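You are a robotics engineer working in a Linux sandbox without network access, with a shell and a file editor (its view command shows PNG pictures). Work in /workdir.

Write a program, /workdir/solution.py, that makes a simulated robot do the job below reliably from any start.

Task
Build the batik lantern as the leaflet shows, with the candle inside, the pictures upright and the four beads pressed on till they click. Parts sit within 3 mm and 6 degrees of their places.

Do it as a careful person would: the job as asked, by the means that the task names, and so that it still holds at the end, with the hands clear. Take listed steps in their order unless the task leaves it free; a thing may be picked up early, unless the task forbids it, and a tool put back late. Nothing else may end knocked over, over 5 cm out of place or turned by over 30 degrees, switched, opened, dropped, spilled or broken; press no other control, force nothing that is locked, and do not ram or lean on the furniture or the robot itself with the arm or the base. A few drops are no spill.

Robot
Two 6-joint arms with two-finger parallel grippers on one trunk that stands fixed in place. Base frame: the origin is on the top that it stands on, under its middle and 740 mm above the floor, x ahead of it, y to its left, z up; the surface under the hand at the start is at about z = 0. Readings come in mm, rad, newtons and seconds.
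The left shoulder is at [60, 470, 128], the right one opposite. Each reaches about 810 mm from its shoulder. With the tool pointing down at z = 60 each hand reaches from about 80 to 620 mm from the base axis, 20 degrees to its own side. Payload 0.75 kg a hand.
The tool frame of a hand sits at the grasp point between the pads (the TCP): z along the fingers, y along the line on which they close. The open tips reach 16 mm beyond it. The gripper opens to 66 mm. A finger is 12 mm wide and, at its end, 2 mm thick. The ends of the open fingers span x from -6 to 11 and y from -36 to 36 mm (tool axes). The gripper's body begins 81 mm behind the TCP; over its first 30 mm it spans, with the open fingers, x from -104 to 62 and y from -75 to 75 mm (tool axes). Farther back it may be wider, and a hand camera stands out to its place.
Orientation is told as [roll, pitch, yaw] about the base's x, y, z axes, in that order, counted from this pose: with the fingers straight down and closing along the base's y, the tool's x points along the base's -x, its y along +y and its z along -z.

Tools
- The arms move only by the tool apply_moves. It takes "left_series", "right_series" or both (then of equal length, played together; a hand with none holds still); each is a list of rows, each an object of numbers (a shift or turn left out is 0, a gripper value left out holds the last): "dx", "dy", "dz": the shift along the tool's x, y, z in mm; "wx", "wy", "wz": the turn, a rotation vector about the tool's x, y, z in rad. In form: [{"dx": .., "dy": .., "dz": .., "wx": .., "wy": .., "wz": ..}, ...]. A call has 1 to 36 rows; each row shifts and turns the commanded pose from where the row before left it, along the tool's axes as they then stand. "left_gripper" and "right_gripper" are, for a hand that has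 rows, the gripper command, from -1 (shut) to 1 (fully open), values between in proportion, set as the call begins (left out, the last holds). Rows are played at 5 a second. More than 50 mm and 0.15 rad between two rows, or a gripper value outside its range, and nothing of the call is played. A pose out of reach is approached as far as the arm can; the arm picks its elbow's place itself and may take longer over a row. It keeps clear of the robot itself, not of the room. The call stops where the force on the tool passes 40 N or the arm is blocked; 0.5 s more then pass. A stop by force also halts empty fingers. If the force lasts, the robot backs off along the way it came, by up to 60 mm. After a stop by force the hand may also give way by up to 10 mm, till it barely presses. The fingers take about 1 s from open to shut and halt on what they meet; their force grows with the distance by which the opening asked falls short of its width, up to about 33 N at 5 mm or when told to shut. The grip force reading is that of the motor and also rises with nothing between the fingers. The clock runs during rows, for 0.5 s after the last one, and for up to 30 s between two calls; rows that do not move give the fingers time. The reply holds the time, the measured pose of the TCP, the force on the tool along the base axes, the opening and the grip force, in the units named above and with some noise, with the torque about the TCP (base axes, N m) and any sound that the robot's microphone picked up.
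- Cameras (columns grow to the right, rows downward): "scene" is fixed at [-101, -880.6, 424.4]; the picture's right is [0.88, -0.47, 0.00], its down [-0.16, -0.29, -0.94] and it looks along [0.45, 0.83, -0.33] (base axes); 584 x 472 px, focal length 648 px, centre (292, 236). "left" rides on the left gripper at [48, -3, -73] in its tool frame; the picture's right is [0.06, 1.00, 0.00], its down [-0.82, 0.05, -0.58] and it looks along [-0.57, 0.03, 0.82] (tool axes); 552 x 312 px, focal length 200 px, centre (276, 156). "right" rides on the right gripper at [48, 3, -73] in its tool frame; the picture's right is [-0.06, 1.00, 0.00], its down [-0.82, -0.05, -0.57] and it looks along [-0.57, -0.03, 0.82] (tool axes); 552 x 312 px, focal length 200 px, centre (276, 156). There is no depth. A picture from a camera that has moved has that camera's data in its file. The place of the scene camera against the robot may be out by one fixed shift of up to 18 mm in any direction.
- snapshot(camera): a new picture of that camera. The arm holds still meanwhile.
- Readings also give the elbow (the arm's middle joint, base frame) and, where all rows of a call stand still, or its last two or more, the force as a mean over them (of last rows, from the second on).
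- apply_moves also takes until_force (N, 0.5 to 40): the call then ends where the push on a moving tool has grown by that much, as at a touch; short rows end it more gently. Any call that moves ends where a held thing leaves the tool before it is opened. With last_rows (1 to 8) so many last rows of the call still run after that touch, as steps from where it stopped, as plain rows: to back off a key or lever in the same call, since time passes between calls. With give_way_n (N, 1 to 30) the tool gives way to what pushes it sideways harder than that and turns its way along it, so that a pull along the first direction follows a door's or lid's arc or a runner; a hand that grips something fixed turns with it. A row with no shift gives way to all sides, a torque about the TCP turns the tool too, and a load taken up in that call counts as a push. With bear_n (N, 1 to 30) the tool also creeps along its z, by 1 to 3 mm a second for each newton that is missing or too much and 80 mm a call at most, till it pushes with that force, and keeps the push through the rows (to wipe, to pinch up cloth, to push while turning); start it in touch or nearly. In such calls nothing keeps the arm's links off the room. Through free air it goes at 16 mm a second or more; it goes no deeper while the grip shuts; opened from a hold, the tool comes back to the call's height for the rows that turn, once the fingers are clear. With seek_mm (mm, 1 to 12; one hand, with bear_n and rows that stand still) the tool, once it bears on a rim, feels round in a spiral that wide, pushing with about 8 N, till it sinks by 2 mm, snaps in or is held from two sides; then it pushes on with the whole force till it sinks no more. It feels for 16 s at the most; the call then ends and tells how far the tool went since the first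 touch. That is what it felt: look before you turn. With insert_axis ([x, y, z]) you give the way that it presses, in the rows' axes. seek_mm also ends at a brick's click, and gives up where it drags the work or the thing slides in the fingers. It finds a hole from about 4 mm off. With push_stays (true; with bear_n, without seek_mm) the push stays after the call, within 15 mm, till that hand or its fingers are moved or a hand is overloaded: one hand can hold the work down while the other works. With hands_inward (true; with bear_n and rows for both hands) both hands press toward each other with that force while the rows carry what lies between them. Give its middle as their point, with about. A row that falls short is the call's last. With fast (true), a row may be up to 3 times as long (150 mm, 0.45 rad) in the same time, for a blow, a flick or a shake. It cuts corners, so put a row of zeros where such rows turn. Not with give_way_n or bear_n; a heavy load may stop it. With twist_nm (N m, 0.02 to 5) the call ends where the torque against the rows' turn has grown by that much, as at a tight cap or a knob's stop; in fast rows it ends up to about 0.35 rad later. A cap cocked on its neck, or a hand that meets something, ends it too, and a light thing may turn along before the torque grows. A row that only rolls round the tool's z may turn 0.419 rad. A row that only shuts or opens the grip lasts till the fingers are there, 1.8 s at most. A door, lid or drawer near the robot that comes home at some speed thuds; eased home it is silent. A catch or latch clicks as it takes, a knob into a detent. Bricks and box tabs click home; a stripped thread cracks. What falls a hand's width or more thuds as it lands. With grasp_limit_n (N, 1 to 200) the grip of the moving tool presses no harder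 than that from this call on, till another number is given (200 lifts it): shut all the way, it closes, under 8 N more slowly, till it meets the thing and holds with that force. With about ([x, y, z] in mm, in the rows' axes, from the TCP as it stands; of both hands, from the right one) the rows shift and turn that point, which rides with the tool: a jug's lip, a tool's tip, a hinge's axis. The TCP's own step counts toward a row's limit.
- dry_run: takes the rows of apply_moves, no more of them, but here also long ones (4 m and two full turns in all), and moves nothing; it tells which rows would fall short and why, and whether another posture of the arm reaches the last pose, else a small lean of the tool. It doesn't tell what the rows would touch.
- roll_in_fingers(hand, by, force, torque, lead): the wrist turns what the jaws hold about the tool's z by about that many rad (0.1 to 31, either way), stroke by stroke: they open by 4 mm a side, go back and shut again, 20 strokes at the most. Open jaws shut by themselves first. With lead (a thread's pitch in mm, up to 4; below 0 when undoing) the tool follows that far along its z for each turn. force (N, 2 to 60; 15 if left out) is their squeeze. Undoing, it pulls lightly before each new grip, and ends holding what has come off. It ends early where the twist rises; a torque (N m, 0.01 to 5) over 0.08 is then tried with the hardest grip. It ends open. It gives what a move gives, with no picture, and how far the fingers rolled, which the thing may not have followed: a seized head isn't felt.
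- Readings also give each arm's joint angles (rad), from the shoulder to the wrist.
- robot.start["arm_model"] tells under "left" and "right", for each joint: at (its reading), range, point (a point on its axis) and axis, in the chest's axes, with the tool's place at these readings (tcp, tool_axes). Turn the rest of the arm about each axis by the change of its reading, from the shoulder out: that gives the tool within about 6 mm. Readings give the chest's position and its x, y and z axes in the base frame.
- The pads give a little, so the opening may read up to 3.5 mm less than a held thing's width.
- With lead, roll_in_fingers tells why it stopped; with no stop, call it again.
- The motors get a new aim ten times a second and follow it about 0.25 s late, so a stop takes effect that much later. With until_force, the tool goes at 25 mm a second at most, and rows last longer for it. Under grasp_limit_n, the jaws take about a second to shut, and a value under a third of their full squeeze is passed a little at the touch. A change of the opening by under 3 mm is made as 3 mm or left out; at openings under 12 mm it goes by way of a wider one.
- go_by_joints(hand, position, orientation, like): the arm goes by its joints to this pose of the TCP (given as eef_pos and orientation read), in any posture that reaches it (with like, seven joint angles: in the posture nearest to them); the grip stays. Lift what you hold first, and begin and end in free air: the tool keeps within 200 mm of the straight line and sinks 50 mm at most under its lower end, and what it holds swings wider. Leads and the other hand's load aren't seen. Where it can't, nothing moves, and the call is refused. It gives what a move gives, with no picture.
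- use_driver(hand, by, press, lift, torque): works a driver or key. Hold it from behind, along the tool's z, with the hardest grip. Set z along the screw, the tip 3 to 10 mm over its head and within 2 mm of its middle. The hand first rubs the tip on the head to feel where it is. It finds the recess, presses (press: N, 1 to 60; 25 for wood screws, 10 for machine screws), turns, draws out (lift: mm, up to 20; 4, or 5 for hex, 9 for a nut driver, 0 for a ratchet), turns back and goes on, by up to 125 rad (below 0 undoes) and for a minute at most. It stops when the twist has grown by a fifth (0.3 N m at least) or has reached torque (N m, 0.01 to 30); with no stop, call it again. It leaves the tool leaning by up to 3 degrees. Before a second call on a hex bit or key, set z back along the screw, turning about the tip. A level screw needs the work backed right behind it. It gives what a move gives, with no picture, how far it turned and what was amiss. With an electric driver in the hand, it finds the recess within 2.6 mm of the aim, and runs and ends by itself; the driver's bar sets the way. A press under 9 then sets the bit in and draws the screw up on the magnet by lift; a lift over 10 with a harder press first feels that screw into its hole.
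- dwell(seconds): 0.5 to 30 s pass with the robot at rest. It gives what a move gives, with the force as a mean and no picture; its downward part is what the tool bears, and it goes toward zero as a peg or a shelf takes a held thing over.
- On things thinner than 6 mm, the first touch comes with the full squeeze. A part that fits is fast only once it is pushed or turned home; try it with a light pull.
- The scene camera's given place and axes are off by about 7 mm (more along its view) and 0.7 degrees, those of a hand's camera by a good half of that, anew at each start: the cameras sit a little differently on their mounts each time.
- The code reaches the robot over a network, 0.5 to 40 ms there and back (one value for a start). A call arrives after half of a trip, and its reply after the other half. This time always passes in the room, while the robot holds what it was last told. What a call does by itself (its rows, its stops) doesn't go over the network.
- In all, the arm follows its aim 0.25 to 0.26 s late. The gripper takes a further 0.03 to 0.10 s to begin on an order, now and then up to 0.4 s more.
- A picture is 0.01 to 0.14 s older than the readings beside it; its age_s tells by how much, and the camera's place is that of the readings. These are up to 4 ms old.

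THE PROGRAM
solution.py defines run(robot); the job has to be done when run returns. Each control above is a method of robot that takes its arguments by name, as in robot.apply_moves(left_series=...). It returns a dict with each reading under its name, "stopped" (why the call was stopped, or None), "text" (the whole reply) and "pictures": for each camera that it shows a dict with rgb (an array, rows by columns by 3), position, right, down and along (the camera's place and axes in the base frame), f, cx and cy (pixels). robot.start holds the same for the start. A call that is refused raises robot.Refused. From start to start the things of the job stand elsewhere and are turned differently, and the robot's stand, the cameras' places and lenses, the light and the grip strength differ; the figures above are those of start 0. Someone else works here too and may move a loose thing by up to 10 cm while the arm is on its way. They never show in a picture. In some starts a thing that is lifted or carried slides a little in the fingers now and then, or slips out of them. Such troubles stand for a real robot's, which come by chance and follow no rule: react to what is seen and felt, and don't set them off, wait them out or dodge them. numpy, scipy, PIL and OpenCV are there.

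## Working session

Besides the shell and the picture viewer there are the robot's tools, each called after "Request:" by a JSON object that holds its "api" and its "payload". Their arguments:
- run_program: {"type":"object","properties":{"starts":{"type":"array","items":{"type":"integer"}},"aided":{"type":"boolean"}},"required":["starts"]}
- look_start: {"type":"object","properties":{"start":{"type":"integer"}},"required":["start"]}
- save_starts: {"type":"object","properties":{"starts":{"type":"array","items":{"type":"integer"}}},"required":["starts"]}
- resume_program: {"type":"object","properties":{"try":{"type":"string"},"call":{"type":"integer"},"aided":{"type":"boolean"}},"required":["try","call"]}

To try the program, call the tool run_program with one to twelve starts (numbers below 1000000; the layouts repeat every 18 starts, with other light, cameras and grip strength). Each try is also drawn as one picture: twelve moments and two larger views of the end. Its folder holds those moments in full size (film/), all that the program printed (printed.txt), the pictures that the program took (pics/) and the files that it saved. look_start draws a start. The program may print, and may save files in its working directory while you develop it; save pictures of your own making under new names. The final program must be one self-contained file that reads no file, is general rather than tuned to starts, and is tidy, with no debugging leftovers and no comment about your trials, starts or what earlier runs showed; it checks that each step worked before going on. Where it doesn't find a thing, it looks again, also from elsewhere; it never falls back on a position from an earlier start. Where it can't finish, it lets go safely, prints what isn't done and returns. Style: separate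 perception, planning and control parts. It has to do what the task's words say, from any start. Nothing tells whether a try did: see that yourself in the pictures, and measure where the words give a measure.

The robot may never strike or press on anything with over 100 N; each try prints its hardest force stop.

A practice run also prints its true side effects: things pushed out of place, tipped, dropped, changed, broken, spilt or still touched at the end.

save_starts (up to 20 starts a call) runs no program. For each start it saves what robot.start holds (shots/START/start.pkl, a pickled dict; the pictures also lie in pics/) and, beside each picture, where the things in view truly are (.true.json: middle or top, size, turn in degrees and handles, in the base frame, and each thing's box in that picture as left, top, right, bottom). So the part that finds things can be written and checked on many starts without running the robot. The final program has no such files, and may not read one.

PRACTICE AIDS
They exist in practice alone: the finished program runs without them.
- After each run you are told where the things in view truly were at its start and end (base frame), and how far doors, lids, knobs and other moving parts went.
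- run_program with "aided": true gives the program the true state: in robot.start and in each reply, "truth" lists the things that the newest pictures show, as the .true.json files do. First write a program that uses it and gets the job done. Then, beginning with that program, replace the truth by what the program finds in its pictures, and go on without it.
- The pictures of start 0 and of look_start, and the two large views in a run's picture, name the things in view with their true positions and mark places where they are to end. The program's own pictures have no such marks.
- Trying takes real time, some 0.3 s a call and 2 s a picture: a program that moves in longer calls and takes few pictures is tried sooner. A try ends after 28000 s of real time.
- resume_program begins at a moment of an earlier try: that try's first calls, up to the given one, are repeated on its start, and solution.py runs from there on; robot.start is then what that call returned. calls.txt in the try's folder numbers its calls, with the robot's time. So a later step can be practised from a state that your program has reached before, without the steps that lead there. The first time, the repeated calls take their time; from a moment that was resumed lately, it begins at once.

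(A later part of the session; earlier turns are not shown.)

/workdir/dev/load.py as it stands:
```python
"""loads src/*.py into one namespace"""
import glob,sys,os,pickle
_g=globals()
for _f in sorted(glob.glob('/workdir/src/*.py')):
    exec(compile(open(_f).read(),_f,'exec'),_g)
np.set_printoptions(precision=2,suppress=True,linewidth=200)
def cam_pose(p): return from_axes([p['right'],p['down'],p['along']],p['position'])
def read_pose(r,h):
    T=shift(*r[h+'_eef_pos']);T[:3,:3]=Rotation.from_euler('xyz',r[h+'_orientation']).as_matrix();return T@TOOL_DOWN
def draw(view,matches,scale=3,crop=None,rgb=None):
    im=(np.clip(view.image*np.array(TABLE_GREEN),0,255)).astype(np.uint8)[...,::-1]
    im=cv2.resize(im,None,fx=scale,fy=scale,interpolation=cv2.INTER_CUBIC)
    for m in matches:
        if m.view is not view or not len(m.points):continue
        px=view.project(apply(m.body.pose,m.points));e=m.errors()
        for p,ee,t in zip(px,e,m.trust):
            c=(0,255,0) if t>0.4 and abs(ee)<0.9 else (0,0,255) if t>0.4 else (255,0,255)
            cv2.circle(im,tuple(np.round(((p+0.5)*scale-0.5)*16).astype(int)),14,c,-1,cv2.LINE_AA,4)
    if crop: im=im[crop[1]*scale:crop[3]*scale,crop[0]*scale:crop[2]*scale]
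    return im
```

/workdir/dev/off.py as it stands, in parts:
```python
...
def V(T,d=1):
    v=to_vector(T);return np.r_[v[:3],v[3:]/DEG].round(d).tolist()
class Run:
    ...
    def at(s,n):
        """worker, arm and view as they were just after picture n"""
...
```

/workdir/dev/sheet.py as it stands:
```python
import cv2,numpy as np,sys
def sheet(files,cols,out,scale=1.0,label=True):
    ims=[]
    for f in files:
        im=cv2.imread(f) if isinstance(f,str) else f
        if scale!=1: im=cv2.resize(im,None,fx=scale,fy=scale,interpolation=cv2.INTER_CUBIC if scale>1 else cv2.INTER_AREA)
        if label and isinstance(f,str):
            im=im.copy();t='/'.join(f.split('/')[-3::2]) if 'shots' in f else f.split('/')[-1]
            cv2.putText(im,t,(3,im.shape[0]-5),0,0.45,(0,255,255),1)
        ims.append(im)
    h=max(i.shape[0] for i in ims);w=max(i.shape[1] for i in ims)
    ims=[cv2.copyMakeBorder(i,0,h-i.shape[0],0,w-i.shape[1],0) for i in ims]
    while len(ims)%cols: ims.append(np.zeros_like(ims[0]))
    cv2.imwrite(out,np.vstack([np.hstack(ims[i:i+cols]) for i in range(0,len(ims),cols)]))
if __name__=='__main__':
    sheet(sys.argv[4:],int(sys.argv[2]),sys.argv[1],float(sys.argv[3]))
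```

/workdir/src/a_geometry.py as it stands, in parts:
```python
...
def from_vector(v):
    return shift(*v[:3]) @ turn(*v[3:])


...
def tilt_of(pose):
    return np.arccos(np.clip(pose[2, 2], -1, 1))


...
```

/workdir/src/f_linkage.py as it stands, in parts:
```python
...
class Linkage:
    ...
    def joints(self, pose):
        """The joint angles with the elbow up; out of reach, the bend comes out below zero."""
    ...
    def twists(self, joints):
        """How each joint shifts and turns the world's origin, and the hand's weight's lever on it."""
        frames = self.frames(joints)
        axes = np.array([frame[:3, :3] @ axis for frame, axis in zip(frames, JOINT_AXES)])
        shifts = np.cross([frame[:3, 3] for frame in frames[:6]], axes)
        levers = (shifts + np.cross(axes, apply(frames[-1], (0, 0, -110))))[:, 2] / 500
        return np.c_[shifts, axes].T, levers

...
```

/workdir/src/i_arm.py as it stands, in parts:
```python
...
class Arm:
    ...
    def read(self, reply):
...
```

Request:
{"api": "run_program", "payload": {"starts": [3,6,7,8,9,10,11,12,13,14,15,16], "aided": true}}

```text
start 3: the program ran to its end; ended at 1009 s after 654 calls; force stops 0; side effects: none; picture: runs/028_start3/film.png
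truly, at the start (base frame, mm): lantern base middle [87.0, -171.0, 9.0], turned -150.0 degrees; battery candle middle [134.0, 277.0, 25.0], turned -150.0 degrees; grooved post middle [401.0, 231.0, 72.0], turned -91.0 degrees; grooved post middle [400.0, 176.0, 72.0], turned -1.0 degrees; grooved post middle [399.0, 121.0, 72.0], turned -91.0 degrees; grooved post middle [398.0, 66.0, 72.0], turned 179.0 degrees; flower pane middle [459.0, -239.0, 58.0], turned -107.0 degrees; flower pane middle [480.0, -351.0, 58.0], turned -107.0 degrees; fish pane middle [429.0, -335.0, 58.0], turned -107.0 degrees; fish pane middle [510.0, -256.0, 58.0], turned -107.0 degrees; lantern roof middle [459.0, -78.0, 22.0], turned 179.0 degrees; corner bead middle [250.0, 73.0, 9.0], turned 98.0 degrees; corner bead middle [278.0, 156.0, 9.0], turned 50.0 degrees; corner bead middle [377.0, 388.0, 9.0], turned -159.0 degrees; corner bead middle [195.0, 401.0, 9.0], turned 75.0 degrees
truly, at the end (base frame, mm): lantern base middle [184.0, -50.0, 9.0], turned 135.0 degrees; grooved post middle [184.0, 9.0, 72.0], turned -135.0 degrees; grooved post middle [184.0, -109.0, 72.0], turned 45.0 degrees; grooved post middle [124.0, -50.0, 72.0], turned -45.0 degrees; grooved post middle [243.0, -50.0, 72.0], turned 135.0 degrees; flower pane middle [154.0, -80.0, 70.0], turned -45.0 degrees; lantern roof middle [184.0, -50.0, 145.0], turned 135.0 degrees; corner bead middle [184.0, -109.0, 138.0], turned 166.0 degrees; corner bead middle [184.0, 8.0, 138.0], turned 28.0 degrees; corner bead middle [243.0, -50.0, 138.0], turned -161.0 degrees; corner bead middle [124.0, -50.0, 138.0], turned -1.0 degrees; pane rack middle [468.0, -296.0, 12.0], turned -108.0 degrees; post rack middle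 [399.0, 149.0, 8.0], turned -91.0 degrees
Trouble: the bead is not where it was.
The lantern is built.

start 6: the program ran to its end; ended at 895 s after 585 calls; force stops 0; side effects: none; picture: runs/028_start6/film.png
truly, at the start (base frame, mm): lantern base middle [137.0, -111.0, 9.0], turned 60.0 degrees; battery candle middle [360.0, -160.0, 25.0], turned -93.0 degrees; grooved post middle [348.0, 259.0, 72.0], turned -103.0 degrees; grooved post middle [335.0, 206.0, 72.0], turned -13.0 degrees; grooved post middle [323.0, 152.0, 72.0], turned -103.0 degrees; grooved post middle [311.0, 98.0, 72.0], turned 167.0 degrees; flower pane middle [392.0, -298.0, 58.0], turned -106.0 degrees; flower pane middle [417.0, -409.0, 58.0], turned -106.0 degrees; fish pane middle [365.0, -394.0, 58.0], turned -106.0 degrees; fish pane middle [444.0, -312.0, 58.0], turned -106.0 degrees; lantern roof middle [230.0, -292.0, 22.0], turned -173.0 degrees; corner bead middle [214.0, 64.0, 9.0], turned -38.0 degrees; corner bead middle [288.0, -83.0, 9.0], turned -143.0 degrees; corner bead middle [61.0, 262.0, 9.0], turned 35.0 degrees; corner bead middle [345.0, -111.0, 9.0], turned 71.0 degrees; post rack middle [329.0, 179.0, 8.0], turned -103.0 degrees
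truly, at the end (base frame, mm): lantern base middle [185.0, -15.0, 9.0], turned 30.0 degrees; grooved post middle [200.0, 42.0, 72.0], turned -150.0 degrees; grooved post middle [170.0, -72.0, 72.0], turned 30.0 degrees; grooved post middle [127.0, 0.0, 72.0], turned -60.0 degrees; grooved post middle [242.0, -30.0, 72.0], turned 120.0 degrees; flower pane middle [149.0, -36.0, 70.0], turned -60.0 degrees; lantern roof middle [185.0, -15.0, 145.0], turned -150.0 degrees; corner bead middle [127.0, 0.0, 138.0], turned 78.0 degrees; corner bead middle [170.0, -72.0, 138.0], turned 134.0 degrees; corner bead middle [200.0, 41.0, 138.0], turned 42.0 degrees; corner bead middle [242.0, -30.0, 138.0], turned 10.0 degrees; pane rack middle [406.0, -354.0, 12.0], turned -106.0 degrees; post rack middle [330.0, 179.0, 8.0], turned -103.0 degrees
The lantern is built.

start 7: the program ran to its end; ended at 1079 s after 677 calls; force stops 0; side effects: none; picture: runs/028_start7/film.png
truly, at the start (base frame, mm): lantern base middle [390.0, -173.0, 9.0], turned 32.0 degrees; battery candle middle [106.0, 279.0, 25.0], turned 4.0 degrees; grooved post middle [349.0, 200.0, 72.0], turned -92.0 degrees; grooved post middle [348.0, 145.0, 72.0], turned -2.0 degrees; grooved post middle [346.0, 90.0, 72.0], turned -92.0 degrees; grooved post middle [344.0, 35.0, 72.0], turned 178.0 degrees; flower pane middle [469.0, -334.0, 58.0], turned -116.0 degrees; flower pane middle [473.0, -448.0, 58.0], turned -116.0 degrees; fish pane middle [424.0, -424.0, 58.0], turned -116.0 degrees; fish pane middle [517.0, -358.0, 58.0], turned -116.0 degrees; lantern roof middle [140.0, -264.0, 22.0], turned -57.0 degrees; corner bead middle [206.0, 22.0, 9.0], turned -80.0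 degrees; corner bead middle [151.0, 17.0, 9.0], turned -19.0 degrees; corner bead middle [467.0, 132.0, 9.0], turned 96.0 degrees; corner bead middle [261.0, 157.0, 9.0], turned -60.0 degrees; post rack middle [347.0, 118.0, 8.0], turned -92.0 degrees
truly, at the end (base frame, mm): lantern base middle [187.0, -25.0, 9.0], turned 30.0 degrees; grooved post middle [130.0, -9.0, 72.0], turned -60.0 degrees; grooved post middle [171.0, -82.0, 72.0], turned 30.0 degrees; grooved post middle [203.0, 32.0, 72.0], turned -150.0 degrees; flower pane middle [151.0, -46.0, 70.0], turned -61.0 degrees; fish pane middle [166.0, 11.0, 70.0], turned -151.0 degrees; lantern roof middle [187.0, -25.0, 145.0], turned -60.0 degrees; corner bead middle [203.0, 32.0, 138.0], turned 47.0 degrees; corner bead middle [244.0, -41.0, 138.0], turned 37.0 degrees; corner bead middle [130.0, -9.0, 138.0], turned -113.0 degrees; corner bead middle [171.0, -82.0, 138.0], turned -121.0 degrees; pane rack middle [468.0, -392.0, 12.0], turned -116.0 degrees; post rack middle [347.0, 117.0, 8.0], turned -92.0 degrees
Trouble: the bead is not where it was.
The lantern is built.

start 8: the program ran to its end; ended at 913 s after 587 calls; force stops 0; side effects: none; picture: runs/028_start8/film.png
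truly, at the start (base frame, mm): lantern base middle [291.0, -70.0, 9.0], turned 28.0 degrees; battery candle middle [464.0, 91.0, 25.0], turned 1.0 degrees; grooved post middle [334.0, 241.0, 72.0], turned -92.0 degrees; grooved post middle [332.0, 186.0, 72.0], turned -2.0 degrees; grooved post middle [330.0, 131.0, 72.0], turned -92.0 degrees; grooved post middle [328.0, 76.0, 72.0], turned 178.0 degrees; flower pane middle [388.0, -291.0, 58.0], turned -75.0 degrees; flower pane middle [466.0, -374.0, 58.0], turned -75.0 degrees; fish pane middle [414.0, -387.0, 58.0], turned -75.0 degrees; fish pane middle [441.0, -277.0, 58.0], turned -75.0 degrees; lantern roof middle [159.0, -310.0, 22.0], turned 47.0 degrees; corner bead middle [115.0, -36.0, 9.0], turned -93.0 degrees; corner bead middle [69.0, 262.0, 9.0], turned 162.0 degrees; corner bead middle [353.0, 334.0, 9.0], turned -98.0 degrees; post rack middle [331.0, 159.0, 8.0], turned -92.0 degrees; pane rack middle [427.0, -332.0, 12.0], turned -75.0 degrees
truly, at the end (base frame, mm): lantern base middle [184.0, -20.0, 9.0], turned 31.0 degrees; grooved post middle [198.0, 37.0, 72.0], turned -149.0 degrees; grooved post middle [170.0, -78.0, 72.0], turned 31.0 degrees; grooved post middle [126.0, -6.0, 72.0], turned -59.0 degrees; grooved post middle [242.0, -35.0, 72.0], turned 121.0 degrees; flower pane middle [148.0, -42.0, 70.0], turned -59.0 degrees; fish pane middle [206.0, -56.0, 70.0], turned 31.0 degrees; lantern roof middle [184.0, -20.0, 145.0], turned 31.0 degrees; corner bead middle [242.0, -35.0, 138.0], turned -40.0 degrees; corner bead middle [126.0, -6.0, 138.0], turned -144.0 degrees; corner bead middle [198.0, 37.0, 138.0], turned -157.0 degrees; corner bead middle [170.0, -78.0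, 138.0], turned 113.0 degrees; pane rack middle [425.0, -333.0, 12.0], turned -76.0 degrees; post rack middle [330.0, 160.0, 8.0], turned -92.0 degrees
The lantern is built.

start 9: the program ran to its end; ended at 1050 s after 628 calls; force stops 0; side effects: none; picture: runs/028_start9/film.png
truly, at the start (base frame, mm): lantern base middle [215.0, -64.0, 9.0], turned 26.0 degrees; grooved post middle [264.0, 313.0, 72.0], turned -98.0 degrees; grooved post middle [257.0, 258.0, 72.0], turned -8.0 degrees; grooved post middle [249.0, 204.0, 72.0], turned -98.0 degrees; grooved post middle [241.0, 149.0, 72.0], turned 172.0 degrees; flower pane middle [370.0, -243.0, 58.0], turned -80.0 degrees; flower pane middle [440.0, -333.0, 58.0], turned -80.0 degrees; fish pane middle [387.0, -342.0, 58.0], turned -80.0 degrees; fish pane middle [423.0, -234.0, 58.0], turned -80.0 degrees; lantern roof middle [116.0, -251.0, 22.0], turned 6.0 degrees; corner bead middle [334.0, 226.0, 9.0], turned -44.0 degrees; corner bead middle [374.0, 347.0, 9.0], turned -79.0 degrees; corner bead middle [407.0, -50.0, 9.0], turned -49.0 degrees; pane rack middle [405.0, -288.0, 12.0], turned -80.0 degrees; post rack middle [253.0, 231.0, 8.0], turned -98.0 degrees; leaflet middle [582.0, 81.0, 133.0], turned -95.0 degrees
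truly, at the end (base frame, mm): lantern base middle [215.0, -62.0, 9.0], turned 26.0 degrees; grooved post middle [159.0, -43.0, 72.0], turned -64.0 degrees; grooved post middle [234.0, -6.0, 72.0], turned -154.0 degrees; grooved post middle [271.0, -81.0, 72.0], turned 116.0 degrees; flower pane middle [234.0, -100.0, 70.0], turned -154.0 degrees; flower pane middle [196.0, -25.0, 70.0], turned -153.0 degrees; fish pane middle [253.0, -44.0, 70.0], turned -64.0 degrees; lantern roof middle [215.0, -62.0, 145.0], turned 26.0 degrees; corner bead middle [159.0, -43.0, 138.0], turned 121.0 degrees; corner bead middle [234.0, -6.0, 138.0], turned -85.0 degrees; corner bead middle [271.0, -81.0, 138.0], turned -33.0 degrees; corner bead middle [196.0, -118.0, 138.0], turned -62.0 degrees; pane rack middle [405.0, -288.0, 12.0], turned -80.0 degrees; post rack middle [252.0, 232.0, 8.0], turned -98.0 degrees
Trouble: the candle is not where it was.
The lantern is built.

start 10: the program ran to its end; ended at 1066 s after 722 calls; force stops 1, the hardest at 40 N; side effects: none; picture: runs/028_start10/film.png
truly, at the start (base frame, mm): lantern base middle [333.0, 6.0, 9.0], turned -7.0 degrees; battery candle middle [24.0, 253.0, 25.0], turned -164.0 degrees; grooved post middle [261.0, 296.0, 72.0], turned -87.0 degrees; grooved post middle [264.0, 241.0, 72.0], turned 3.0 degrees; grooved post middle [266.0, 186.0, 72.0], turned -87.0 degrees; grooved post middle [269.0, 131.0, 72.0], turned -177.0 degrees; flower pane middle [372.0, -318.0, 58.0], turned -95.0 degrees; flower pane middle [417.0, -423.0, 58.0], turned -95.0 degrees; fish pane middle [363.0, -418.0, 58.0], turned -95.0 degrees; fish pane middle [426.0, -323.0, 58.0], turned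 -95.0 degrees; lantern roof middle [213.0, -283.0, 22.0], turned -98.0 degrees; corner bead middle [93.0, 157.0, 9.0], turned -170.0 degrees; corner bead middle [362.0, 285.0, 9.0], turned -166.0 degrees; corner bead middle [218.0, -174.0, 9.0], turned -80.0 degrees; corner bead middle [196.0, 301.0, 9.0], turned 137.0 degrees; post rack middle [265.0, 214.0, 8.0], turned -87.0 degrees
truly, at the end (base frame, mm): lantern base middle [184.0, -22.0, 9.0], turned 30.0 degrees; grooved post middle [200.0, 35.0, 72.0], turned -150.0 degrees; grooved post middle [169.0, -79.0, 72.0], turned 30.0 degrees; grooved post middle [127.0, -6.0, 72.0], turned -60.0 degrees; grooved post middle [242.0, -38.0, 72.0], turned 120.0 degrees; flower pane middle [148.0, -43.0, 70.0], turned -60.0 degrees; fish pane middle [163.0, 14.0, 70.0], turned -151.0 degrees; lantern roof middle [184.0, -22.0, 145.0], turned -60.0 degrees; corner bead middle [242.0, -38.0, 138.0], turned -137.0 degrees; corner bead middle [200.0, 35.0, 138.0], turned 136.0 degrees; corner bead middle [169.0, -79.0, 138.0], turned 64.0 degrees; corner bead middle [127.0, -6.0, 138.0], turned 103.0 degrees; pane rack middle [394.0, -371.0, 12.0], turned -95.0 degrees; post rack middle [265.0, 214.0, 8.0], turned -87.0 degrees
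Trouble: the bead did not click.
Trouble: the bead did not click.
The lantern is built.

start 11: the program ran to its end; ended at 1124 s after 768 calls; force stops 0; side effects: none; picture: runs/028_start11/film.png
truly, at the start (base frame, mm): lantern base middle [169.0, -55.0, 9.0], turned 169.0 degrees; battery candle middle [31.0, 97.0, 25.0], turned 57.0 degrees; grooved post middle [164.0, 279.0, 72.0], turned -75.0 degrees; grooved post middle [178.0, 226.0, 72.0], turned 15.0 degrees; grooved post middle [192.0, 173.0, 72.0], turned -75.0 degrees; grooved post middle [206.0, 120.0, 72.0], turned -165.0 degrees; flower pane middle [201.0, -222.0, 58.0], turned -80.0 degrees; flower pane middle [272.0, -311.0, 58.0], turned -80.0 degrees; fish pane middle [219.0, -320.0, 58.0], turned -80.0 degrees; fish pane middle [254.0, -212.0, 58.0], turned -80.0 degrees; lantern roof middle [344.0, -22.0, 22.0], turned -126.0 degrees; corner bead middle [207.0, 60.0, 9.0], turned 79.0 degrees; corner bead middle [67.0, 330.0, 9.0], turned 33.0 degrees; corner bead middle [297.0, 149.0, 9.0], turned -10.0 degrees; corner bead middle [312.0, 406.0, 9.0], turned 123.0 degrees; pane rack middle [237.0, -266.0, 12.0], turned -80.0 degrees
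truly, at the end (base frame, mm): lantern base middle [176.0, -33.0, 9.0], turned 134.0 degrees; grooved post middle [177.0, 26.0, 72.0], turned -136.0 degrees; grooved post middle [235.0, -34.0, 72.0], turned 134.0 degrees; grooved post middle [116.0, -32.0, 72.0], turned -47.0 degrees; grooved post middle [174.0, -93.0, 72.0], turned 44.0 degrees; flower pane middle [146.0, -63.0, 70.0], turned -46.0 degrees; lantern roof middle [176.0, -33.0, 145.0], turned -136.0 degrees; corner bead middle [235.0, -34.0, 138.0], turned 58.0 degrees; corner bead middle [116.0, -32.0, 138.0], turned 96.0 degrees; corner bead middle [177.0, 25.0, 138.0], turned -32.0 degrees; corner bead middle [174.0, -92.0, 138.0], turned 122.0 degrees; pane rack middle [237.0, -267.0, 12.0], turned -80.0 degrees; post rack middle [185.0, 199.0, 8.0], turned -75.0 degrees
Trouble: the bead did not click.
Trouble: the bead did not click.
The lantern is built.

start 12: the program ran to its end; ended at 869 s after 573 calls; force stops 0; side effects: none; picture: runs/028_start12/film.png
truly, at the start (base frame, mm): lantern base middle [183.0, -56.0, 9.0], turned 123.0 degrees; battery candle middle [366.0, 257.0, 25.0], turned 115.0 degrees; grooved post middle [273.0, 257.0, 72.0], turned -85.0 degrees; grooved post middle [277.0, 202.0, 72.0], turned 5.0 degrees; grooved post middle [281.0, 147.0, 72.0], turned -85.0 degrees; grooved post middle [286.0, 92.0, 72.0], turned -175.0 degrees; flower pane middle [334.0, -301.0, 58.0], turned -105.0 degrees; flower pane middle [361.0, -411.0, 58.0], turned -105.0 degrees; fish pane middle [309.0, -398.0, 58.0], turned -105.0 degrees; fish pane middle [387.0, -314.0, 58.0], turned -105.0 degrees; lantern roof middle [83.0, -241.0, 22.0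], turned 102.0 degrees; corner bead middle [205.0, 229.0, 9.0], turned -47.0 degrees; corner bead middle [267.0, 379.0, 9.0], turned -116.0 degrees; corner bead middle [305.0, 6.0, 9.0], turned -82.0 degrees; corner bead middle [400.0, -79.0, 9.0], turned -44.0 degrees; post rack middle [279.0, 175.0, 8.0], turned -85.0 degrees
truly, at the end (base frame, mm): lantern base middle [183.0, -54.0, 9.0], turned 123.0 degrees; grooved post middle [195.0, 3.0, 72.0], turned -147.0 degrees; grooved post middle [171.0, -112.0, 72.0], turned 33.0 degrees; grooved post middle [125.0, -42.0, 72.0], turned -57.0 degrees; flower pane middle [148.0, -77.0, 70.0], turned -57.0 degrees; fish pane middle [160.0, -19.0, 70.0], turned -147.0 degrees; lantern roof middle [183.0, -54.0, 145.0], turned 123.0 degrees; corner bead middle [195.0, 3.0, 138.0], turned -126.0 degrees; corner bead middle [125.0, -42.0, 138.0], turned -128.0 degrees; corner bead middle [171.0, -112.0, 138.0], turned -115.0 degrees; corner bead middle [241.0, -67.0, 138.0], turned 148.0 degrees; pane rack middle [347.0, -356.0, 12.0], turned -105.0 degrees; post rack middle [279.0, 174.0, 8.0], turned -85.0 degrees
The lantern is built.

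start 13: the program ran to its end; ended at 864 s after 536 calls; force stops 0; side effects: none; picture: runs/028_start13/film.png
truly, at the start (base frame, mm): lantern base middle [385.0, -131.0, 9.0], turned 97.0 degrees; battery candle middle [242.0, -173.0, 25.0], turned 49.0 degrees; grooved post middle [253.0, 235.0, 72.0], turned -80.0 degrees; grooved post middle [263.0, 181.0, 72.0], turned 10.0 degrees; grooved post middle [272.0, 127.0, 72.0], turned -80.0 degrees; grooved post middle [282.0, 73.0, 72.0], turned -170.0 degrees; flower pane middle [309.0, -301.0, 58.0], turned -65.0 degrees; flower pane middle [400.0, -370.0, 58.0], turned -65.0 degrees; fish pane middle [351.0, -392.0, 58.0], turned -65.0 degrees; fish pane middle [358.0, -279.0, 58.0], turned -65.0 degrees; lantern roof middle [126.0, -289.0, 22.0], turned -7.0 degrees; corner bead middle [353.0, 17.0, 9.0], turned 121.0 degrees; corner bead middle [119.0, 122.0, 9.0], turned 119.0 degrees; corner bead middle [241.0, 333.0, 9.0], turned 74.0 degrees; corner bead middle [406.0, 273.0, 9.0], turned 105.0 degrees; pane rack middle [355.0, -336.0, 12.0], turned -65.0 degrees
truly, at the end (base frame, mm): lantern base middle [178.0, -22.0, 9.0], turned -60.0 degrees; grooved post middle [120.0, -7.0, 72.0], turned -59.0 degrees; grooved post middle [163.0, -79.0, 72.0], turned 30.0 degrees; grooved post middle [193.0, 35.0, 72.0], turned -150.0 degrees; grooved post middle [235.0, -37.0, 72.0], turned 120.0 degrees; flower pane middle [142.0, -43.0, 70.0], turned -60.0 degrees; fish pane middle [199.0, -58.0, 70.0], turned 30.0 degrees; lantern roof middle [178.0, -22.0, 145.0], turned 30.0 degrees; corner bead middle [163.0, -79.0, 138.0], turned 83.0 degrees; corner bead middle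 [193.0, 35.0, 138.0], turned -98.0 degrees; corner bead middle [120.0, -7.0, 138.0], turned 77.0 degrees; corner bead middle [235.0, -37.0, 138.0], turned 91.0 degrees; pane rack middle [355.0, -336.0, 12.0], turned -66.0 degrees; post rack middle [267.0, 155.0, 8.0], turned -80.0 degrees
The lantern is built.

start 14: the program ran to its end; ended at 757 s after 478 calls; force stops 0; side effects: none; picture: runs/028_start14/film.png
truly, at the start (base frame, mm): lantern base middle [460.0, -78.0, 9.0], turned 3.0 degrees; battery candle middle [488.0, 53.0, 25.0], turned -83.0 degrees; grooved post middle [318.0, 232.0, 72.0], turned -97.0 degrees; grooved post middle [311.0, 177.0, 72.0], turned -7.0 degrees; grooved post middle [304.0, 123.0, 72.0], turned -97.0 degrees; grooved post middle [297.0, 68.0, 72.0], turned 173.0 degrees; flower pane middle [420.0, -285.0, 58.0], turned -114.0 degrees; flower pane middle [429.0, -399.0, 58.0], turned -114.0 degrees; fish pane middle [380.0, -377.0, 58.0], turned -114.0 degrees; fish pane middle [470.0, -307.0, 58.0], turned -114.0 degrees; lantern roof middle [240.0, -297.0, 22.0], turned -109.0 degrees; corner bead middle [394.0, 234.0, 9.0], turned -115.0 degrees; corner bead middle [376.0, 102.0, 9.0], turned 29.0 degrees; corner bead middle [83.0, 105.0, 9.0], turned 47.0 degrees; post rack middle [307.0, 150.0, 8.0], turned -97.0 degrees; pane rack middle [425.0, -342.0, 12.0], turned -114.0 degrees
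truly, at the end (base frame, mm): lantern base middle [185.0, -24.0, 9.0], turned -60.0 degrees; grooved post middle [200.0, 33.0, 72.0], turned -149.0 degrees; grooved post middle [127.0, -8.0, 72.0], turned -60.0 degrees; grooved post middle [242.0, -39.0, 72.0], turned 120.0 degrees; fish pane middle [164.0, 13.0, 70.0], turned -150.0 degrees; lantern roof middle [185.0, -24.0, 145.0], turned -60.0 degrees; corner bead middle [170.0, -80.0, 138.0], turned -176.0 degrees; corner bead middle [127.0, -8.0, 138.0], turned 13.0 degrees; corner bead middle [83.0, 105.0, 9.0], turned 47.0 degrees; pane rack middle [423.0, -343.0, 12.0], turned -114.0 degrees; post rack middle [307.0, 152.0, 8.0], turned -97.0 degrees
Trouble: no hand can bring the bead to its place.
Trouble: no hand can bring the bead to its place.
Trouble: no hand can bring the bead to its place.
Trouble: no hand can bring the bead to its place.
Stopped: no hand can bring the bead to its place.
Not done: 2 x bead not in place

start 15: the program ran to its end; ended at 959 s after 625 calls; force stops 0; side effects: none; picture: runs/028_start15/film.png
truly, at the start (base frame, mm): lantern base middle [303.0, 29.0, 9.0], turned -122.0 degrees; battery candle middle [452.0, 382.0, 25.0], turned 18.0 degrees; grooved post middle [322.0, 340.0, 72.0], turned -89.0 degrees; grooved post middle [323.0, 285.0, 72.0], turned 1.0 degrees; grooved post middle [324.0, 230.0, 72.0], turned -89.0 degrees; grooved post middle [326.0, 175.0, 72.0], turned -179.0 degrees; flower pane middle [354.0, -288.0, 58.0], turned -64.0 degrees; flower pane middle [446.0, -355.0, 58.0], turned -64.0 degrees; fish pane middle [397.0, -379.0, 58.0], turned -64.0 degrees; fish pane middle [402.0, -265.0, 58.0], turned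 -64.0 degrees; lantern roof middle [103.0, -127.0, 22.0], turned 174.0 degrees; corner bead middle [73.0, 13.0, 9.0], turned 21.0 degrees; corner bead middle [389.0, 332.0, 9.0], turned 124.0 degrees; corner bead middle [493.0, 164.0, 9.0], turned -43.0 degrees; post rack middle [324.0, 257.0, 8.0], turned -89.0 degrees; pane rack middle [400.0, -322.0, 12.0], turned -64.0 degrees
truly, at the end (base frame, mm): lantern base middle [206.0, -22.0, 9.0], turned -150.0 degrees; grooved post middle [222.0, 35.0, 72.0], turned -150.0 degrees; grooved post middle [149.0, -7.0, 72.0], turned -60.0 degrees; grooved post middle [264.0, -38.0, 72.0], turned 120.0 degrees; flower pane middle [243.0, -2.0, 70.0], turned 120.0 degrees; fish pane middle [185.0, 14.0, 70.0], turned -151.0 degrees; lantern roof middle [207.0, -22.0, 145.0], turned -60.0 degrees; corner bead middle [191.0, -80.0, 138.0], turned -106.0 degrees; corner bead middle [222.0, 35.0, 138.0], turned 31.0 degrees; corner bead middle [264.0, -38.0, 138.0], turned 9.0 degrees; corner bead middle [149.0, -7.0, 138.0], turned 171.0 degrees; pane rack middle [399.0, -322.0, 12.0], turned -65.0 degrees; post rack middle [324.0, 257.0, 8.0], turned -89.0 degrees
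The lantern is built.

start 16: the program ran to its end; ended at 1079 s after 677 calls; force stops 0; side effects: none; picture: runs/028_start16/film.png
truly, at the start (base frame, mm): lantern base middle [221.0, -244.0, 9.0], turned -26.0 degrees; battery candle middle [144.0, 239.0, 25.0], turned -103.0 degrees; grooved post middle [438.0, 253.0, 72.0], turned -89.0 degrees; grooved post middle [439.0, 198.0, 72.0], turned 1.0 degrees; grooved post middle [439.0, 143.0, 72.0], turned -89.0 degrees; grooved post middle [440.0, 88.0, 72.0], turned -179.0 degrees; flower pane middle [415.0, -315.0, 58.0], turned -105.0 degrees; flower pane middle [441.0, -426.0, 58.0], turned -105.0 degrees; fish pane middle [389.0, -412.0, 58.0], turned -105.0 degrees; fish pane middle [467.0, -329.0, 58.0], turned -105.0 degrees; lantern roof middle [344.0, -19.0, 22.0], turned -83.0 degrees; corner bead middle [287.0, 196.0, 9.0], turned 173.0 degrees; corner bead middle [105.0, -1.0, 9.0], turned 128.0 degrees; corner bead middle [224.0, 188.0, 9.0], turned 3.0 degrees; corner bead middle [428.0, -114.0, 9.0], turned 163.0 degrees; post rack middle [439.0, 171.0, 8.0], turned -89.0 degrees
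truly, at the end (base frame, mm): lantern base middle [189.0, -22.0, 9.0], turned -61.0 degrees; grooved post middle [205.0, 35.0, 72.0], turned -151.0 degrees; grooved post middle [131.0, -5.0, 72.0], turned -61.0 degrees; grooved post middle [172.0, -79.0, 72.0], turned 29.0 degrees; flower pane middle [152.0, -42.0, 70.0], turned -61.0 degrees; fish pane middle [168.0, 15.0, 70.0], turned -152.0 degrees; lantern roof middle [188.0, -22.0, 145.0], turned -61.0 degrees; corner bead middle [131.0, -5.0, 138.0], turned -161.0 degrees; corner bead middle [205.0, 35.0, 138.0], turned 48.0 degrees; corner bead middle [246.0, -38.0, 138.0], turned 37.0 degrees; corner bead middle [172.0, -78.0, 138.0], turned -169.0 degrees; pane rack middle [430.0, -371.0, 12.0], turned -106.0 degrees; post rack middle [439.0, 171.0, 8.0], turned -89.0 degrees
Trouble: the bead is not where it was.
The lantern is built.
```

```bash
cd /workdir; grep -v "look\|seat \|aligned" runs/028_start14/trace.txt | cut -c1-700 | sed -n '1,3p;44,60p'; echo; for s in 10 11; do grep -B7 -A5 "PRESS False" runs/028_start$s/trace.txt | grep -v "aligned" | cut -c1-290; echo; done
```

```text
48 SURVEY missing [] ['leaflet'] [('base', [467.0, -76.0], 'err[7, 2, 0] tilt0'), ('roof', [248.0, -297.0], 'err[8, 0, 0] tilt0'), ('post rack', [313.0, 151.0], 'err[6, 1, 0] tilt0'), ('pane rack', [433.0, -341.0], 'err[8, 1, 0] tilt0'), ('candle', [494.0, 55.0], 'err[6, 2, 0] tilt0'), ('bead', [88.0, 105.0], 'err[5, 0, 0] tilt0'), ('bead', [85.0, 351.0], 'err[2, 246, 0] tilt0'), ('bead', [381.0, 103.0], 'err[-13, -131, 0] tilt0'), ('bead', [398.0, 236.0], 'err[4, 2, 0] tilt0')] [(True, [0.4, 0.3, -0.4, -0.3, -0.8, -1.1]), (True, [0.4, 0.2, -0.0, 0.0, -2.7, -3.4])]
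48 STATION [185.0, -22.0, 0.0, 0.0, 0.0, 30.0]
48 TAKE base right cost 0.3 tilt 0 [467.0, -76.0] -> [185.0, -22.0]
471 HEARD snap
473   PRESS True [(-4.31, -0.07), (0, 0), (2.49, -1.6), (1.67, -1.93), (1.6, 1.56), (1.47, 1.89), (1.33, 8.71), (1.06, 15.71), (0.89, 18.11), (0.47, 19.75), (0.93, 4.78), (0.64, -3.77)]
473 TROUBLE load.Trouble: no hand can bring the bead to its place
475 TROUBLE load.Trouble: no hand can bring the bead to its place
477 TROUBLE load.Trouble: no hand can bring the bead to its place
478 END ['2 x bead not in place'] cpu 86 wall 1130

592     look base q 0.94 0.94 n 286 moved [-0.3, 0.7, -0.2, 0.1, -0.1, -0.1] err[2, 1, 0] tilt0
594     look base q 0.92 0.92 n 284 moved [0.1, -0.1, -0.3, -0.0, 0.0, 0.0] err[2, 1, 0] tilt0
597    LOWER bead h 0.4 free 2.5 [(0.5, 0.1, 9.3, 2.2), (1.1, -0.5, 6.1, 1.9), (1.5, 0.8, 0.4, 7.8)]
601     look bead q 0.65 0.92 n 230 moved [1.2, 0.5, 1.0, -0.1, 0.0, -0.0] err[2, 0, -1] tilt0
604     look bead q 0.57 0.90 n 257 moved [-0.2, 0.3, 0.6, -0.0, 0.0, -0.1] err[2, 0, -1] tilt0
624 STOPPED stopped in row 7 (left hand): the force on the tool passed its limit at 40 N (the readings are from after the stop); the commanded pose is now the mea
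626   PRESS False [(20.09, -0.16), (22.61, 0.1), (20.54, 0.03), (22.86, -0.14), (30.52, -0.05), (24.65, 0.28), (32.55, 0.36), (30.58, 0.47), (31.1, 0.24), (39.15, 0.09), (1.29, 0.1), (-3.45, 0.06)]
626 TROUBLE load.Trouble: the bead did not click
631     look bead q 0.55 0.92 n 287 moved [0.9, -0.8, -0.1, 0.2, 0.3, -0.0] err[2, 0, -1] tilt0
654   PRESS False [(18.59, -0.05), (15.69, 0.34), (21.71, 0.27), (22.71, -0.06), (21.41, -0.16), (20.63, -0.05), (25.69, -0.25), (28.51, -0.03), (27.81, 0.16), (35.89, 0.15), (-0.83, 0.27), (-3.67, -0.07)]
654 TROUBLE load.Trouble: the bead did not click
659     look bead q 0.75 0.92 n 262 moved [0.5, 0.2, 0.8, -0.1, 0.2, -0.1] err[2, 1, -1] tilt0
679 HEARD snap
681   PRESS True [(19.25, 0.02), (18.67, 0.22), (24.21, 0.19), (25.53, 0.12), (23.57, -0.16), (30.82, -0.11), (28.1, 0.02), (20.94, 0.14), (24.38, 0.25), (31.7, 0.11), (8.49, 0.16), (-3.24, -0.15)]
681 TAKE bead left cost 0.9 tilt 0 [364.0, 285.0] -> [202.0, 36.0]

633     look base q 0.88 0.88 n 331 moved [1.2, -0.0, -0.5, 0.1, -0.2, 0.0] err[4, -2, 0] tilt0
637     look base q 0.88 0.88 n 333 moved [0.3, 0.0, -0.2, -0.0, -0.0, -0.2] err[5, -3, 0] tilt0
643     look base q 0.86 0.86 n 328 moved [-0.5, 0.2, 0.3, 0.0, 0.1, 0.2] err[5, -2, 0] tilt0
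648    LOWER bead h 0.5 free 2.5 [(-0.9, 0.6, 1.9, 2.4), (0.6, -1.3, 3.4, -2.1), (0.4, -0.5, 1.1, 2.2), (0.5, -0.6, 1.0, 4.1), (1.8, -1.2, 0.5, 11.9)]
652     look bead q 0.76 0.93 n 251 moved [0.4, -0.4, 1.0, 0.1, 0.2, -0.3] err[4, -2, -1] tilt0
655     look bead q 0.72 0.93 n 315 moved [-0.2, 0.4, 0.9, 0.2, 0.2, -0.0] err[4, -2, -1] tilt0
676   PRESS False [(13.85, 0.06), (19.09, 0.04), (20.39, 0.22), (21.6, 0.29), (22.33, -0.05), (20.39, -0.07), (27.37, 0.34), (27.17, 0.09), (29.18, -0.11), (34.32, -0.09), (5.22, 0.39), (-3.19, 0.2)]
676 TROUBLE load.Trouble: the bead did not click
681     look bead q 0.73 0.91 n 331 moved [0.5, -0.3, 1.0, 0.0, 0.2, -0.5] err[4, -2, -1] tilt0
705   PRESS False [(19.3, -0.01), (18.83, 0.54), (20.47, 0.0), (22.99, -0.02), (25.88, 0.09), (30.46, 0.38), (25.04, 0.09), (23.83, -0.02), (27.47, -0.07), (34.72, -0.4), (4.76, 0.09), (-3.25, 0.14)]
705 TROUBLE load.Trouble: the bead did not click
710     look bead q 0.68 0.88 n 333 moved [0.3, 0.3, 0.5, 0.0, 0.1, 0.3] err[4, -2, -1] tilt0
725 HEARD snap
727   PRESS True [(2.23, 0.13), (4.25, 0.07), (6.67, 0.19), (12.96, 0.09), (18.5, -0.14), (15.53, -0.04), (20.78, 0.11), (22.65, 0.05), (22.99, -0.17), (27.33, -0.26), (1.48, -0.12), (-3.8, -0.24)]
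727 TAKE bead left cost 0.9 tilt 0 [298.0, 147.0] -> [181.0, 24.0]
```

```bash
cd /workdir; cat > dev/stat.py <<'EOF'
import sys,glob,re,collections
for f in sorted(glob.glob('/workdir/runs/%s_start*/trace.txt'%sys.argv[1]),key=lambda f:int(f.split('start')[1].split('/')[0])):
    o=[];L=open(f).read().split('\n');qmin=1
    for l in L:
        w=l.split()
        if len(w)<2:continue
        if w[1]=='LOWER':
            h=float(re.search(r' h (\S+)',l)[1]);k=l.split('LOWER ')[1].split(' h ')[0]
            if h>(5.5 if k=='bead' else 4):o.append('%s:miss-%s(%.0f)'%(w[0],k,h))
        if w[1]=='aligned' and w[2]=='False':o.append(w[0]+':shifted')
        if w[1]=='aligned' and int(w[3])>16:o.append(w[0]+':long%s'%w[3])
        if w[1] in('TROUBLE','STOPPED','OUT'):o.append(w[0]+':'+' '.join(w[1:])[:70].replace('TROUBLE load.',''))
        if w[1]=='HEARD' and w[2]!='snap':o.append(w[0]+':'+w[2])
        if w[1]=='look':
            q=re.search(r'q (\S+) (\S+)',l)
            if float(q[2])<0.6:o.append('%s:q%s'%(w[0],q[2]))
        if w[1]=='seat':
            q=float(re.search(r' q (\S+)',l)[1])
            if q<0.55:o.append('%s:seatq%s'%(w[0],q))
        if w[1]=='END':o.append(' '.join(w[:-4]))
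    print(f.split('/')[-2],' | '.join(o))
EOF
mv dev/stat.py dev/stats.py; python dev/stats.py 028
```

```text
028_start3 372:miss-fish pane(103) | 417:q0.57 | 433:Lost: the bead is not where it was | 493:seatq0.48 | 623:seatq0.52 | 654 END []
028_start6 60:seatq0.43 | 137:miss-post(12) | 466:seatq0.51 | 472:miss-bead(9) | 474:seatq0.52 | 585 END []
028_start7 52:Lost: the bead is not where it was | 110:seatq0.4 | 134:seatq0.51 | 482:miss-roof(11) | 515:seatq0.51 | 565:seatq0.5 | 615:seatq0.5 | 660:seatq0.5 | 677 END []
028_start8 415:q0.57 | 441:seatq0.53 | 568:seatq0.52 | 587 END []
028_start9 51:Lost: the candle is not where it was | 547:seatq0.53 | 628 END []
028_start10 91:miss-candle(12) | 206:miss-post(11) | 224:miss-post(12) | 496:seatq0.46 | 624:STOPPED stopped in row 7 (left hand): the force on the tool passed its | 626:Trouble: the bead did not click | 654:Trouble: the bead did not click | 696:seatq0.5 | 722 END []
028_start11 208:miss-post(12) | 252:miss-post(12) | 264:miss-post(12) | 277:miss-post(12) | 316:miss-post(12) | 585:seatq0.51 | 676:Trouble: the bead did not click | 705:Trouble: the bead did not click | 768 END []
028_start12 164:miss-post(12) | 302:miss-flower pane(105) | 441:seatq0.53 | 555:seatq0.45 | 573 END []
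028_start13 424:seatq0.5 | 536 END []
028_start14 473:Trouble: no hand can bring the bead to its place | 475:Trouble: no hand can bring the bead to its place | 477:Trouble: no hand can bring the bead to its place | 478 END ['2 x bead not in place']
028_start15 252:miss-post(12) | 625 END []
028_start16 441:q0.57 | 457:Lost: the bead is not where it was | 649:seatq0.5 | 677 END []
```

```bash
cd /workdir/dev; export OMP_NUM_THREADS=1 OPENBLAS_NUM_THREADS=1; python - <<'EOF'
from off import *
def show(name,a,b):
    r=Run(name);print(name)
    for n in range(a,b):
        nm,k,q=r.L[n]
        if nm=='snapshot':
            print(n,'snap',[t['centre'] for t in q['truth'] if t['name']in('lantern base','corner bead') and t['centre'][2]>100 or t['name']=='lantern base']);continue
        s='left' if 'left_series' in k else 'right'
        print(n,s[0],q[s+'_eef_pos'],(np.array(q[s+'_orientation'])/DEG).round(1),q.get(s+'_mean force'),q.get('heard') or '')
show('028_start10',604,632);show('028_start10',664,682)
r=Run('028_start14');W,a,v=r.at(473)
for b in W.bench.all('bead'):print(V(b.pose),b.parent and b.parent.name)
print(V(W.bench.one('base').pose))
EOF
```

```text
028_start10
604 snap [[183.0, -20.0, 9.0], [241.0, -35.0, 139.0], [168.0, -77.0, 138.0], [126.0, -5.0, 138.0]]
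605 l [244.0, -34.9, 179.6] [  0.1  -7.5 -28.2] [-3.72, 10.89, -3.9] 
606 l [244.0, -34.7, 165.4] [  0.3  -7.  -28.6] [3.8, -12.97, 2.6] 
607 l [245.0, -34.0, 167.0] [  0.3  -7.5 -28.6] [3.14, -9.02, 0.95] 
608 l [243.4, -34.6, 167.3] [  0.1  -7.4 -28.6] [2.95, -7.53, 0.41] 
609 l [243.0, -35.1, 164.0] [ -0.2  -7.7 -28.6] [4.29, -12.15, 3.65] 
610 l [243.2, -35.8, 162.8] [ -0.6  -8.1 -28.3] [1.72, -7.31, 12.94] 
611 l [243.2, -36.1, 162.8] [ -0.7  -8.2 -28.3] [0.59, -4.69, 12.61] 
612 l [243.8, -37.3, 162.7] [ -0.9  -8.5 -28.4] [1.44, -6.12, 16.45] 
613 l [244.0, -37.3, 162.7] [ -1.   -8.7 -28.5] [1.42, -7.47, 18.59] 
614 l [243.8, -36.8, 162.6] [ -1.4  -9.  -28.3] [1.2, -6.86, 19.53] 
615 l [243.9, -37.3, 162.6] [ -1.8  -9.4 -28. ] [0.5, -2.66, 20.09] 
616 l [244.0, -37.7, 162.6] [ -2.   -9.6 -28. ] [0.32, -3.68, 22.61] 
617 l [244.3, -37.7, 162.6] [ -2.2  -9.9 -28. ] [-0.94, -0.81, 20.54] 
618 l [244.3, -37.6, 162.5] [ -2.5 -10.2 -28.1] [-0.92, 0.28, 22.86] 
619 l [245.1, -39.3, 162.6] [ -3.  -10.8 -28.1] [1.6, -6.9, 30.52] 
620 l [244.4, -37.9, 162.4] [ -2.7 -10.5 -28.1] [-1.34, 1.46, 24.65] 
621 l [245.9, -40.2, 162.7] [ -3.2 -11.1 -28.2] [1.03, -5.38, 32.55] 
622 l [245.9, -40.1, 162.7] [ -3.6 -11.3 -27.8] [-0.29, -2.73, 30.58] 
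623 l [245.9, -40.8, 162.7] [ -3.7 -11.5 -27.9] [-0.39, -0.34, 31.1] 
624 l [246.0, -42.5, 164.5] [ -4.4 -12.3 -27.9] [2.98, -8.38, 39.15] 
625 l [246.0, -41.8, 165.0] [ -4.2 -12.2 -27.9] [-1.08, 4.04, 1.29] 
626 l [246.4, -41.6, 185.4] [ -3.6 -11.7 -27.8] [-3.24, 10.3, -3.45] 
627 l [246.2, -41.1, 185.6] [ -3.5 -11.6 -27.9] [-1.32, 4.53, -1.64] 
628 l [246.2, -40.5, 213.7] [ -2.9 -10.9 -27.9] [-3.63, 11.01, -4.49] 
629 l [246.3, -41.7, 210.5] [ -2.9 -11.  -28. ] [1.39, -5.76, 2.46] 
630 l [243.4, -34.1, 173.4] [  0.6  -7.  -28.2] [0.36, -1.62, 2.65] 
631 snap [[184.0, -21.0, 9.0], [241.0, -36.0, 139.0], [168.0, -78.0, 138.0], [126.0, -5.0, 138.0]]
028_start10
664 l [245.8, -35.8, 169.3] [ -0.1  -7.6 -28.4] [2.73, -6.36, 0.19] 
665 l [244.7, -35.7, 168.0] [ -0.2  -7.3 -28.4] [0.62, -0.53, 1.12] 
666 l [243.9, -34.4, 163.9] [ -0.5  -7.5 -28.3] [3.79, -10.62, 5.94] 
667 l [243.8, -36.0, 163.7] [ -0.6  -8.  -28.3] [1.29, -2.39, 7.51] 
668 l [243.9, -35.9, 162.6] [ -0.9  -8.2 -28.3] [1.26, -7.2, 17.9] 
669 l [243.4, -33.4, 162.8] [ -0.7  -7.8 -28.5] [-0.21, -1.26, 14.84] 
670 l [244.3, -35.3, 162.8] [ -1.3  -8.5 -28.2] [0.64, -5.71, 19.25] 
671 l [244.4, -36.5, 162.5] [ -1.7  -8.9 -28.2] [-0.52, -1.83, 18.67] 
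672 l [244.2, -36.3, 162.5] [ -2.1  -9.2 -28.3] [0.96, -6.84, 24.21] 
673 l [244.9, -35.7, 162.6] [ -2.1  -9.5 -28. ] [0.88, -5.65, 25.53] 
674 l [243.7, -34.7, 162.3] [ -2.1  -9.5 -28. ] [-0.26, -0.4, 23.57] 
675 l [244.8, -37.0, 162.4] [ -2.8 -10.2 -28. ] [1.58, -5.66, 30.82] 
676 l [243.7, -34.7, 162.4] [ -2.8 -10.1 -28.1] [-0.12, -1.35, 28.1] 
677 l [244.6, -36.6, 162.4] [ -3.1 -10.5 -28. ] [-3.18, 8.65, 20.94] 
678 l [244.0, -35.7, 162.3] [ -3.1 -10.4 -28.1] [-2.92, 7.79, 24.38] 
679 l [244.9, -35.5, 162.3] [ -3.6 -11.1 -27.8] [-0.3, -0.23, 31.7] snap
680 l [243.2, -34.0, 163.1] [ -3.9 -11.3 -27.8] [2.45, -8.13, 8.49] 
681 l [241.8, -31.0, 181.1] [ -3.4 -10.7 -27.8] [-2.79, 7.36, -3.24] 
[88.1, 104.9, 0.0, 0.0, 0.0, 0.2] None
[84.6, 350.6, 0.0, 0.0, 0.0, -0.0] None
[132.5, -9.0, 128.5, -0.0, 0.0, -36.8] base
[175.3, -81.4, 128.8, 0.0, 0.0, -81.8] base
[190.1, -23.7, 0.0, -0.0, 0.0, -59.3]
```

```bash
cd /workdir/dev; export OMP_NUM_THREADS=1 OPENBLAS_NUM_THREADS=1; cat > t28.py <<'EOF'
from off import *
import re
D=[]
for s in (3,6,7,8,9,10,11,12,13,15,16):
    name='028_start%d'%s;r=Run(name);o=[]
    for l in open(f'/workdir/runs/{name}/trace.txt'):
        if 'PRESS' in l:
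            e=int(l.split()[0]);n0=max(k for k in r.S if k<e);W,a,v=r.at(n0);C=a.command;side=a.side;rows=[]
            for n in range(n0+1,e+1):
                nm,k,q=r.L[n]
                for row in k[side+'_series']:C=C@from_vector([row.get(x,0) for x in ROW_KEYS])
                if q['stopped']:break
                P=read_pose(q,side);j=a.linkage.joints(P);dq=a.linkage.joints(C)-j
                F=np.array(q.get(side+'_mean force',q[side+'_contact_force']));M=np.array(q[side+'_ft_torque'])*1000
                tw=a.linkage.twists(j)[0];tau=tw.T@np.r_[F,M+np.cross(P[:3,3],F)]/1000
                D.append(np.r_[dq,tau,s]);rows.append((F[2],P[:3,3],tilt_of(P@TOOL_DOWN),q.get('heard')))
            k=[i for i,x in enumerate(rows) if x[3]];k=k[0] if k else len(rows)-1
            f=[i for i,x in enumerate(rows) if x[0]>8];f=f[0] if f else k
            o.append('%s%s t%.0f F%.0f/%.0f n%d drift%.1f%s'%(side[0],rows[0][1][:2].round().astype(int).tolist(),rows[0][2]/DEG,rows[k-1][0],rows[k][0],k-f,np.linalg.norm(rows[k-1][1][:2]-rows[f][1][:2]),'' if rows[k][3] else ' FAIL'))
    print(s,' | '.join(o))
D=np.array(D)
for i in range(6):
    A=np.c_[D[:,6+i],np.ones(len(D))];c=np.linalg.lstsq(A,D[:,i],rcond=None)[0];print(i,'compliance rad/Nm',c.round(4),'res',(D[:,i]-A@c).std().round(4),'tau sd',D[:,6+i].std().round(2),
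      [np.polyfit(D[D[:,12]==s,6+i],D[D[:,12]==s,i],1)[0].round(4) for s in (3,6,7,10,11)])
EOF
python t28.py
```

```text
3 l[126, -45] t2 F16/14 n2 drift0.5 | r[193, -109] t3 F12/16 n1 drift0.0 | r[258, -52] t3 F19/21 n3 drift1.0 | l[188, 12] t2 F21/21 n4 drift1.0
6 l[134, 1] t2 F19/19 n4 drift1.2 | r[169, -70] t3 F16/18 n2 drift0.6 | r[245, -32] t3 F15/17 n1 drift0.0 | l[204, 39] t2 F19/22 n4 drift0.4
7 l[128, -18] t2 F21/22 n4 drift0.7 | r[181, -89] t4 F5/12 n0 drift1.1 | l[241, -48] t10 F27/28 n8 drift3.4
8 l[132, -7] t1 F21/23 n4 drift0.5 | r[174, -71] t5 F19/22 n4 drift0.5 | r[247, -33] t4 F16/18 n2 drift0.9
9 r[195, -115] t1 F1/11 n0 drift1.1 | r[268, -81] t1 F20/22 n4 drift3.1 | l[225, -22] t3 F17/14 n3 drift0.3 | l[153, -58] t3 F18/14 n3 drift0.6
10 l[130, -5] t1 F16/18 n2 drift0.6 | r[173, -77] t2 F21/23 n4 drift1.4 | l[244, -35] t8 F31/31 n13 drift5.1 FAIL | l[244, -34] t7 F-1/-4 n12 drift4.6 FAIL | l[244, -35] t7 F24/32 n11 drift0.2 | l[201, 33] t0 F3/11 n0 drift1.2
11 l[124, -33] t6 F9/15 n1 drift0.0 | r[174, -92] t4 F10/16 n1 drift0.0 | l[240, -37] t12 F5/-3 n12 drift1.9 FAIL | l[241, -36] t12 F5/-3 n15 drift5.1 FAIL | l[239, -36] t12 F23/27 n6 drift1.0 | l[182, 22] t6 F10/13 n1 drift0.0
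12 r[168, -103] t1 F18/20 n2 drift0.6 | r[243, -63] t1 F20/22 n4 drift1.3
13 l[128, -4] t1 F21/24 n6 drift1.6 | r[169, -75] t4 F21/23 n4 drift0.9 | l[239, -34] t8 F22/24 n6 drift1.9 | l[197, 33] t1 F18/21 n4 drift0.9
15 l[147, -15] t2 F13/16 n1 drift0.0 | r[186, -72] t1 F11/17 n1 drift0.0 | l[265, -45] t10 F25/32 n11 drift3.0 | l[221, 24] t2 F9/14 n1 drift0.0
16 l[134, -12] t2 F15/18 n3 drift0.8 | r[175, -76] t0 F12/17 n2 drift0.5 | l[247, -43] t9 F26/32 n11 drift2.9 | l[203, 28] t2 F19/20 n4 drift2.0
0 compliance rad/Nm [-0.01 -0.  ] res 0.0035 tau sd 0.27 [np.float64(-0.0094), np.float64(-0.0019), np.float64(-0.0052), np.float64(-0.0062), np.float64(-0.0032)]
1 compliance rad/Nm [-0.   -0.01] res 0.0158 tau sd 4.98 [np.float64(-0.0041), np.float64(-0.0049), np.float64(-0.0051), np.float64(-0.0049), np.float64(-0.0043)]
2 compliance rad/Nm [-0.   -0.01] res 0.0088 tau sd 3.48 [np.float64(-0.0027), np.float64(-0.0024), np.float64(-0.0018), np.float64(-0.0026), np.float64(-0.0028)]
3 compliance rad/Nm [-0.02 -0.  ] res 0.0088 tau sd 0.16 [np.float64(-0.0145), np.float64(0.0014), np.float64(-0.0249), np.float64(-0.0184), np.float64(-0.0054)]
4 compliance rad/Nm [0. 0.] res 0.0066 tau sd 1.03 [np.float64(0.0007), np.float64(0.0025), np.float64(-0.0005), np.float64(0.0012), np.float64(0.0009)]
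5 compliance rad/Nm [-0.04 -0.  ] res 0.0047 tau sd 0.03 [np.float64(-0.0296), np.float64(-0.0553), np.float64(-0.0526), np.float64(-0.0371), np.float64(-0.0302)]
```

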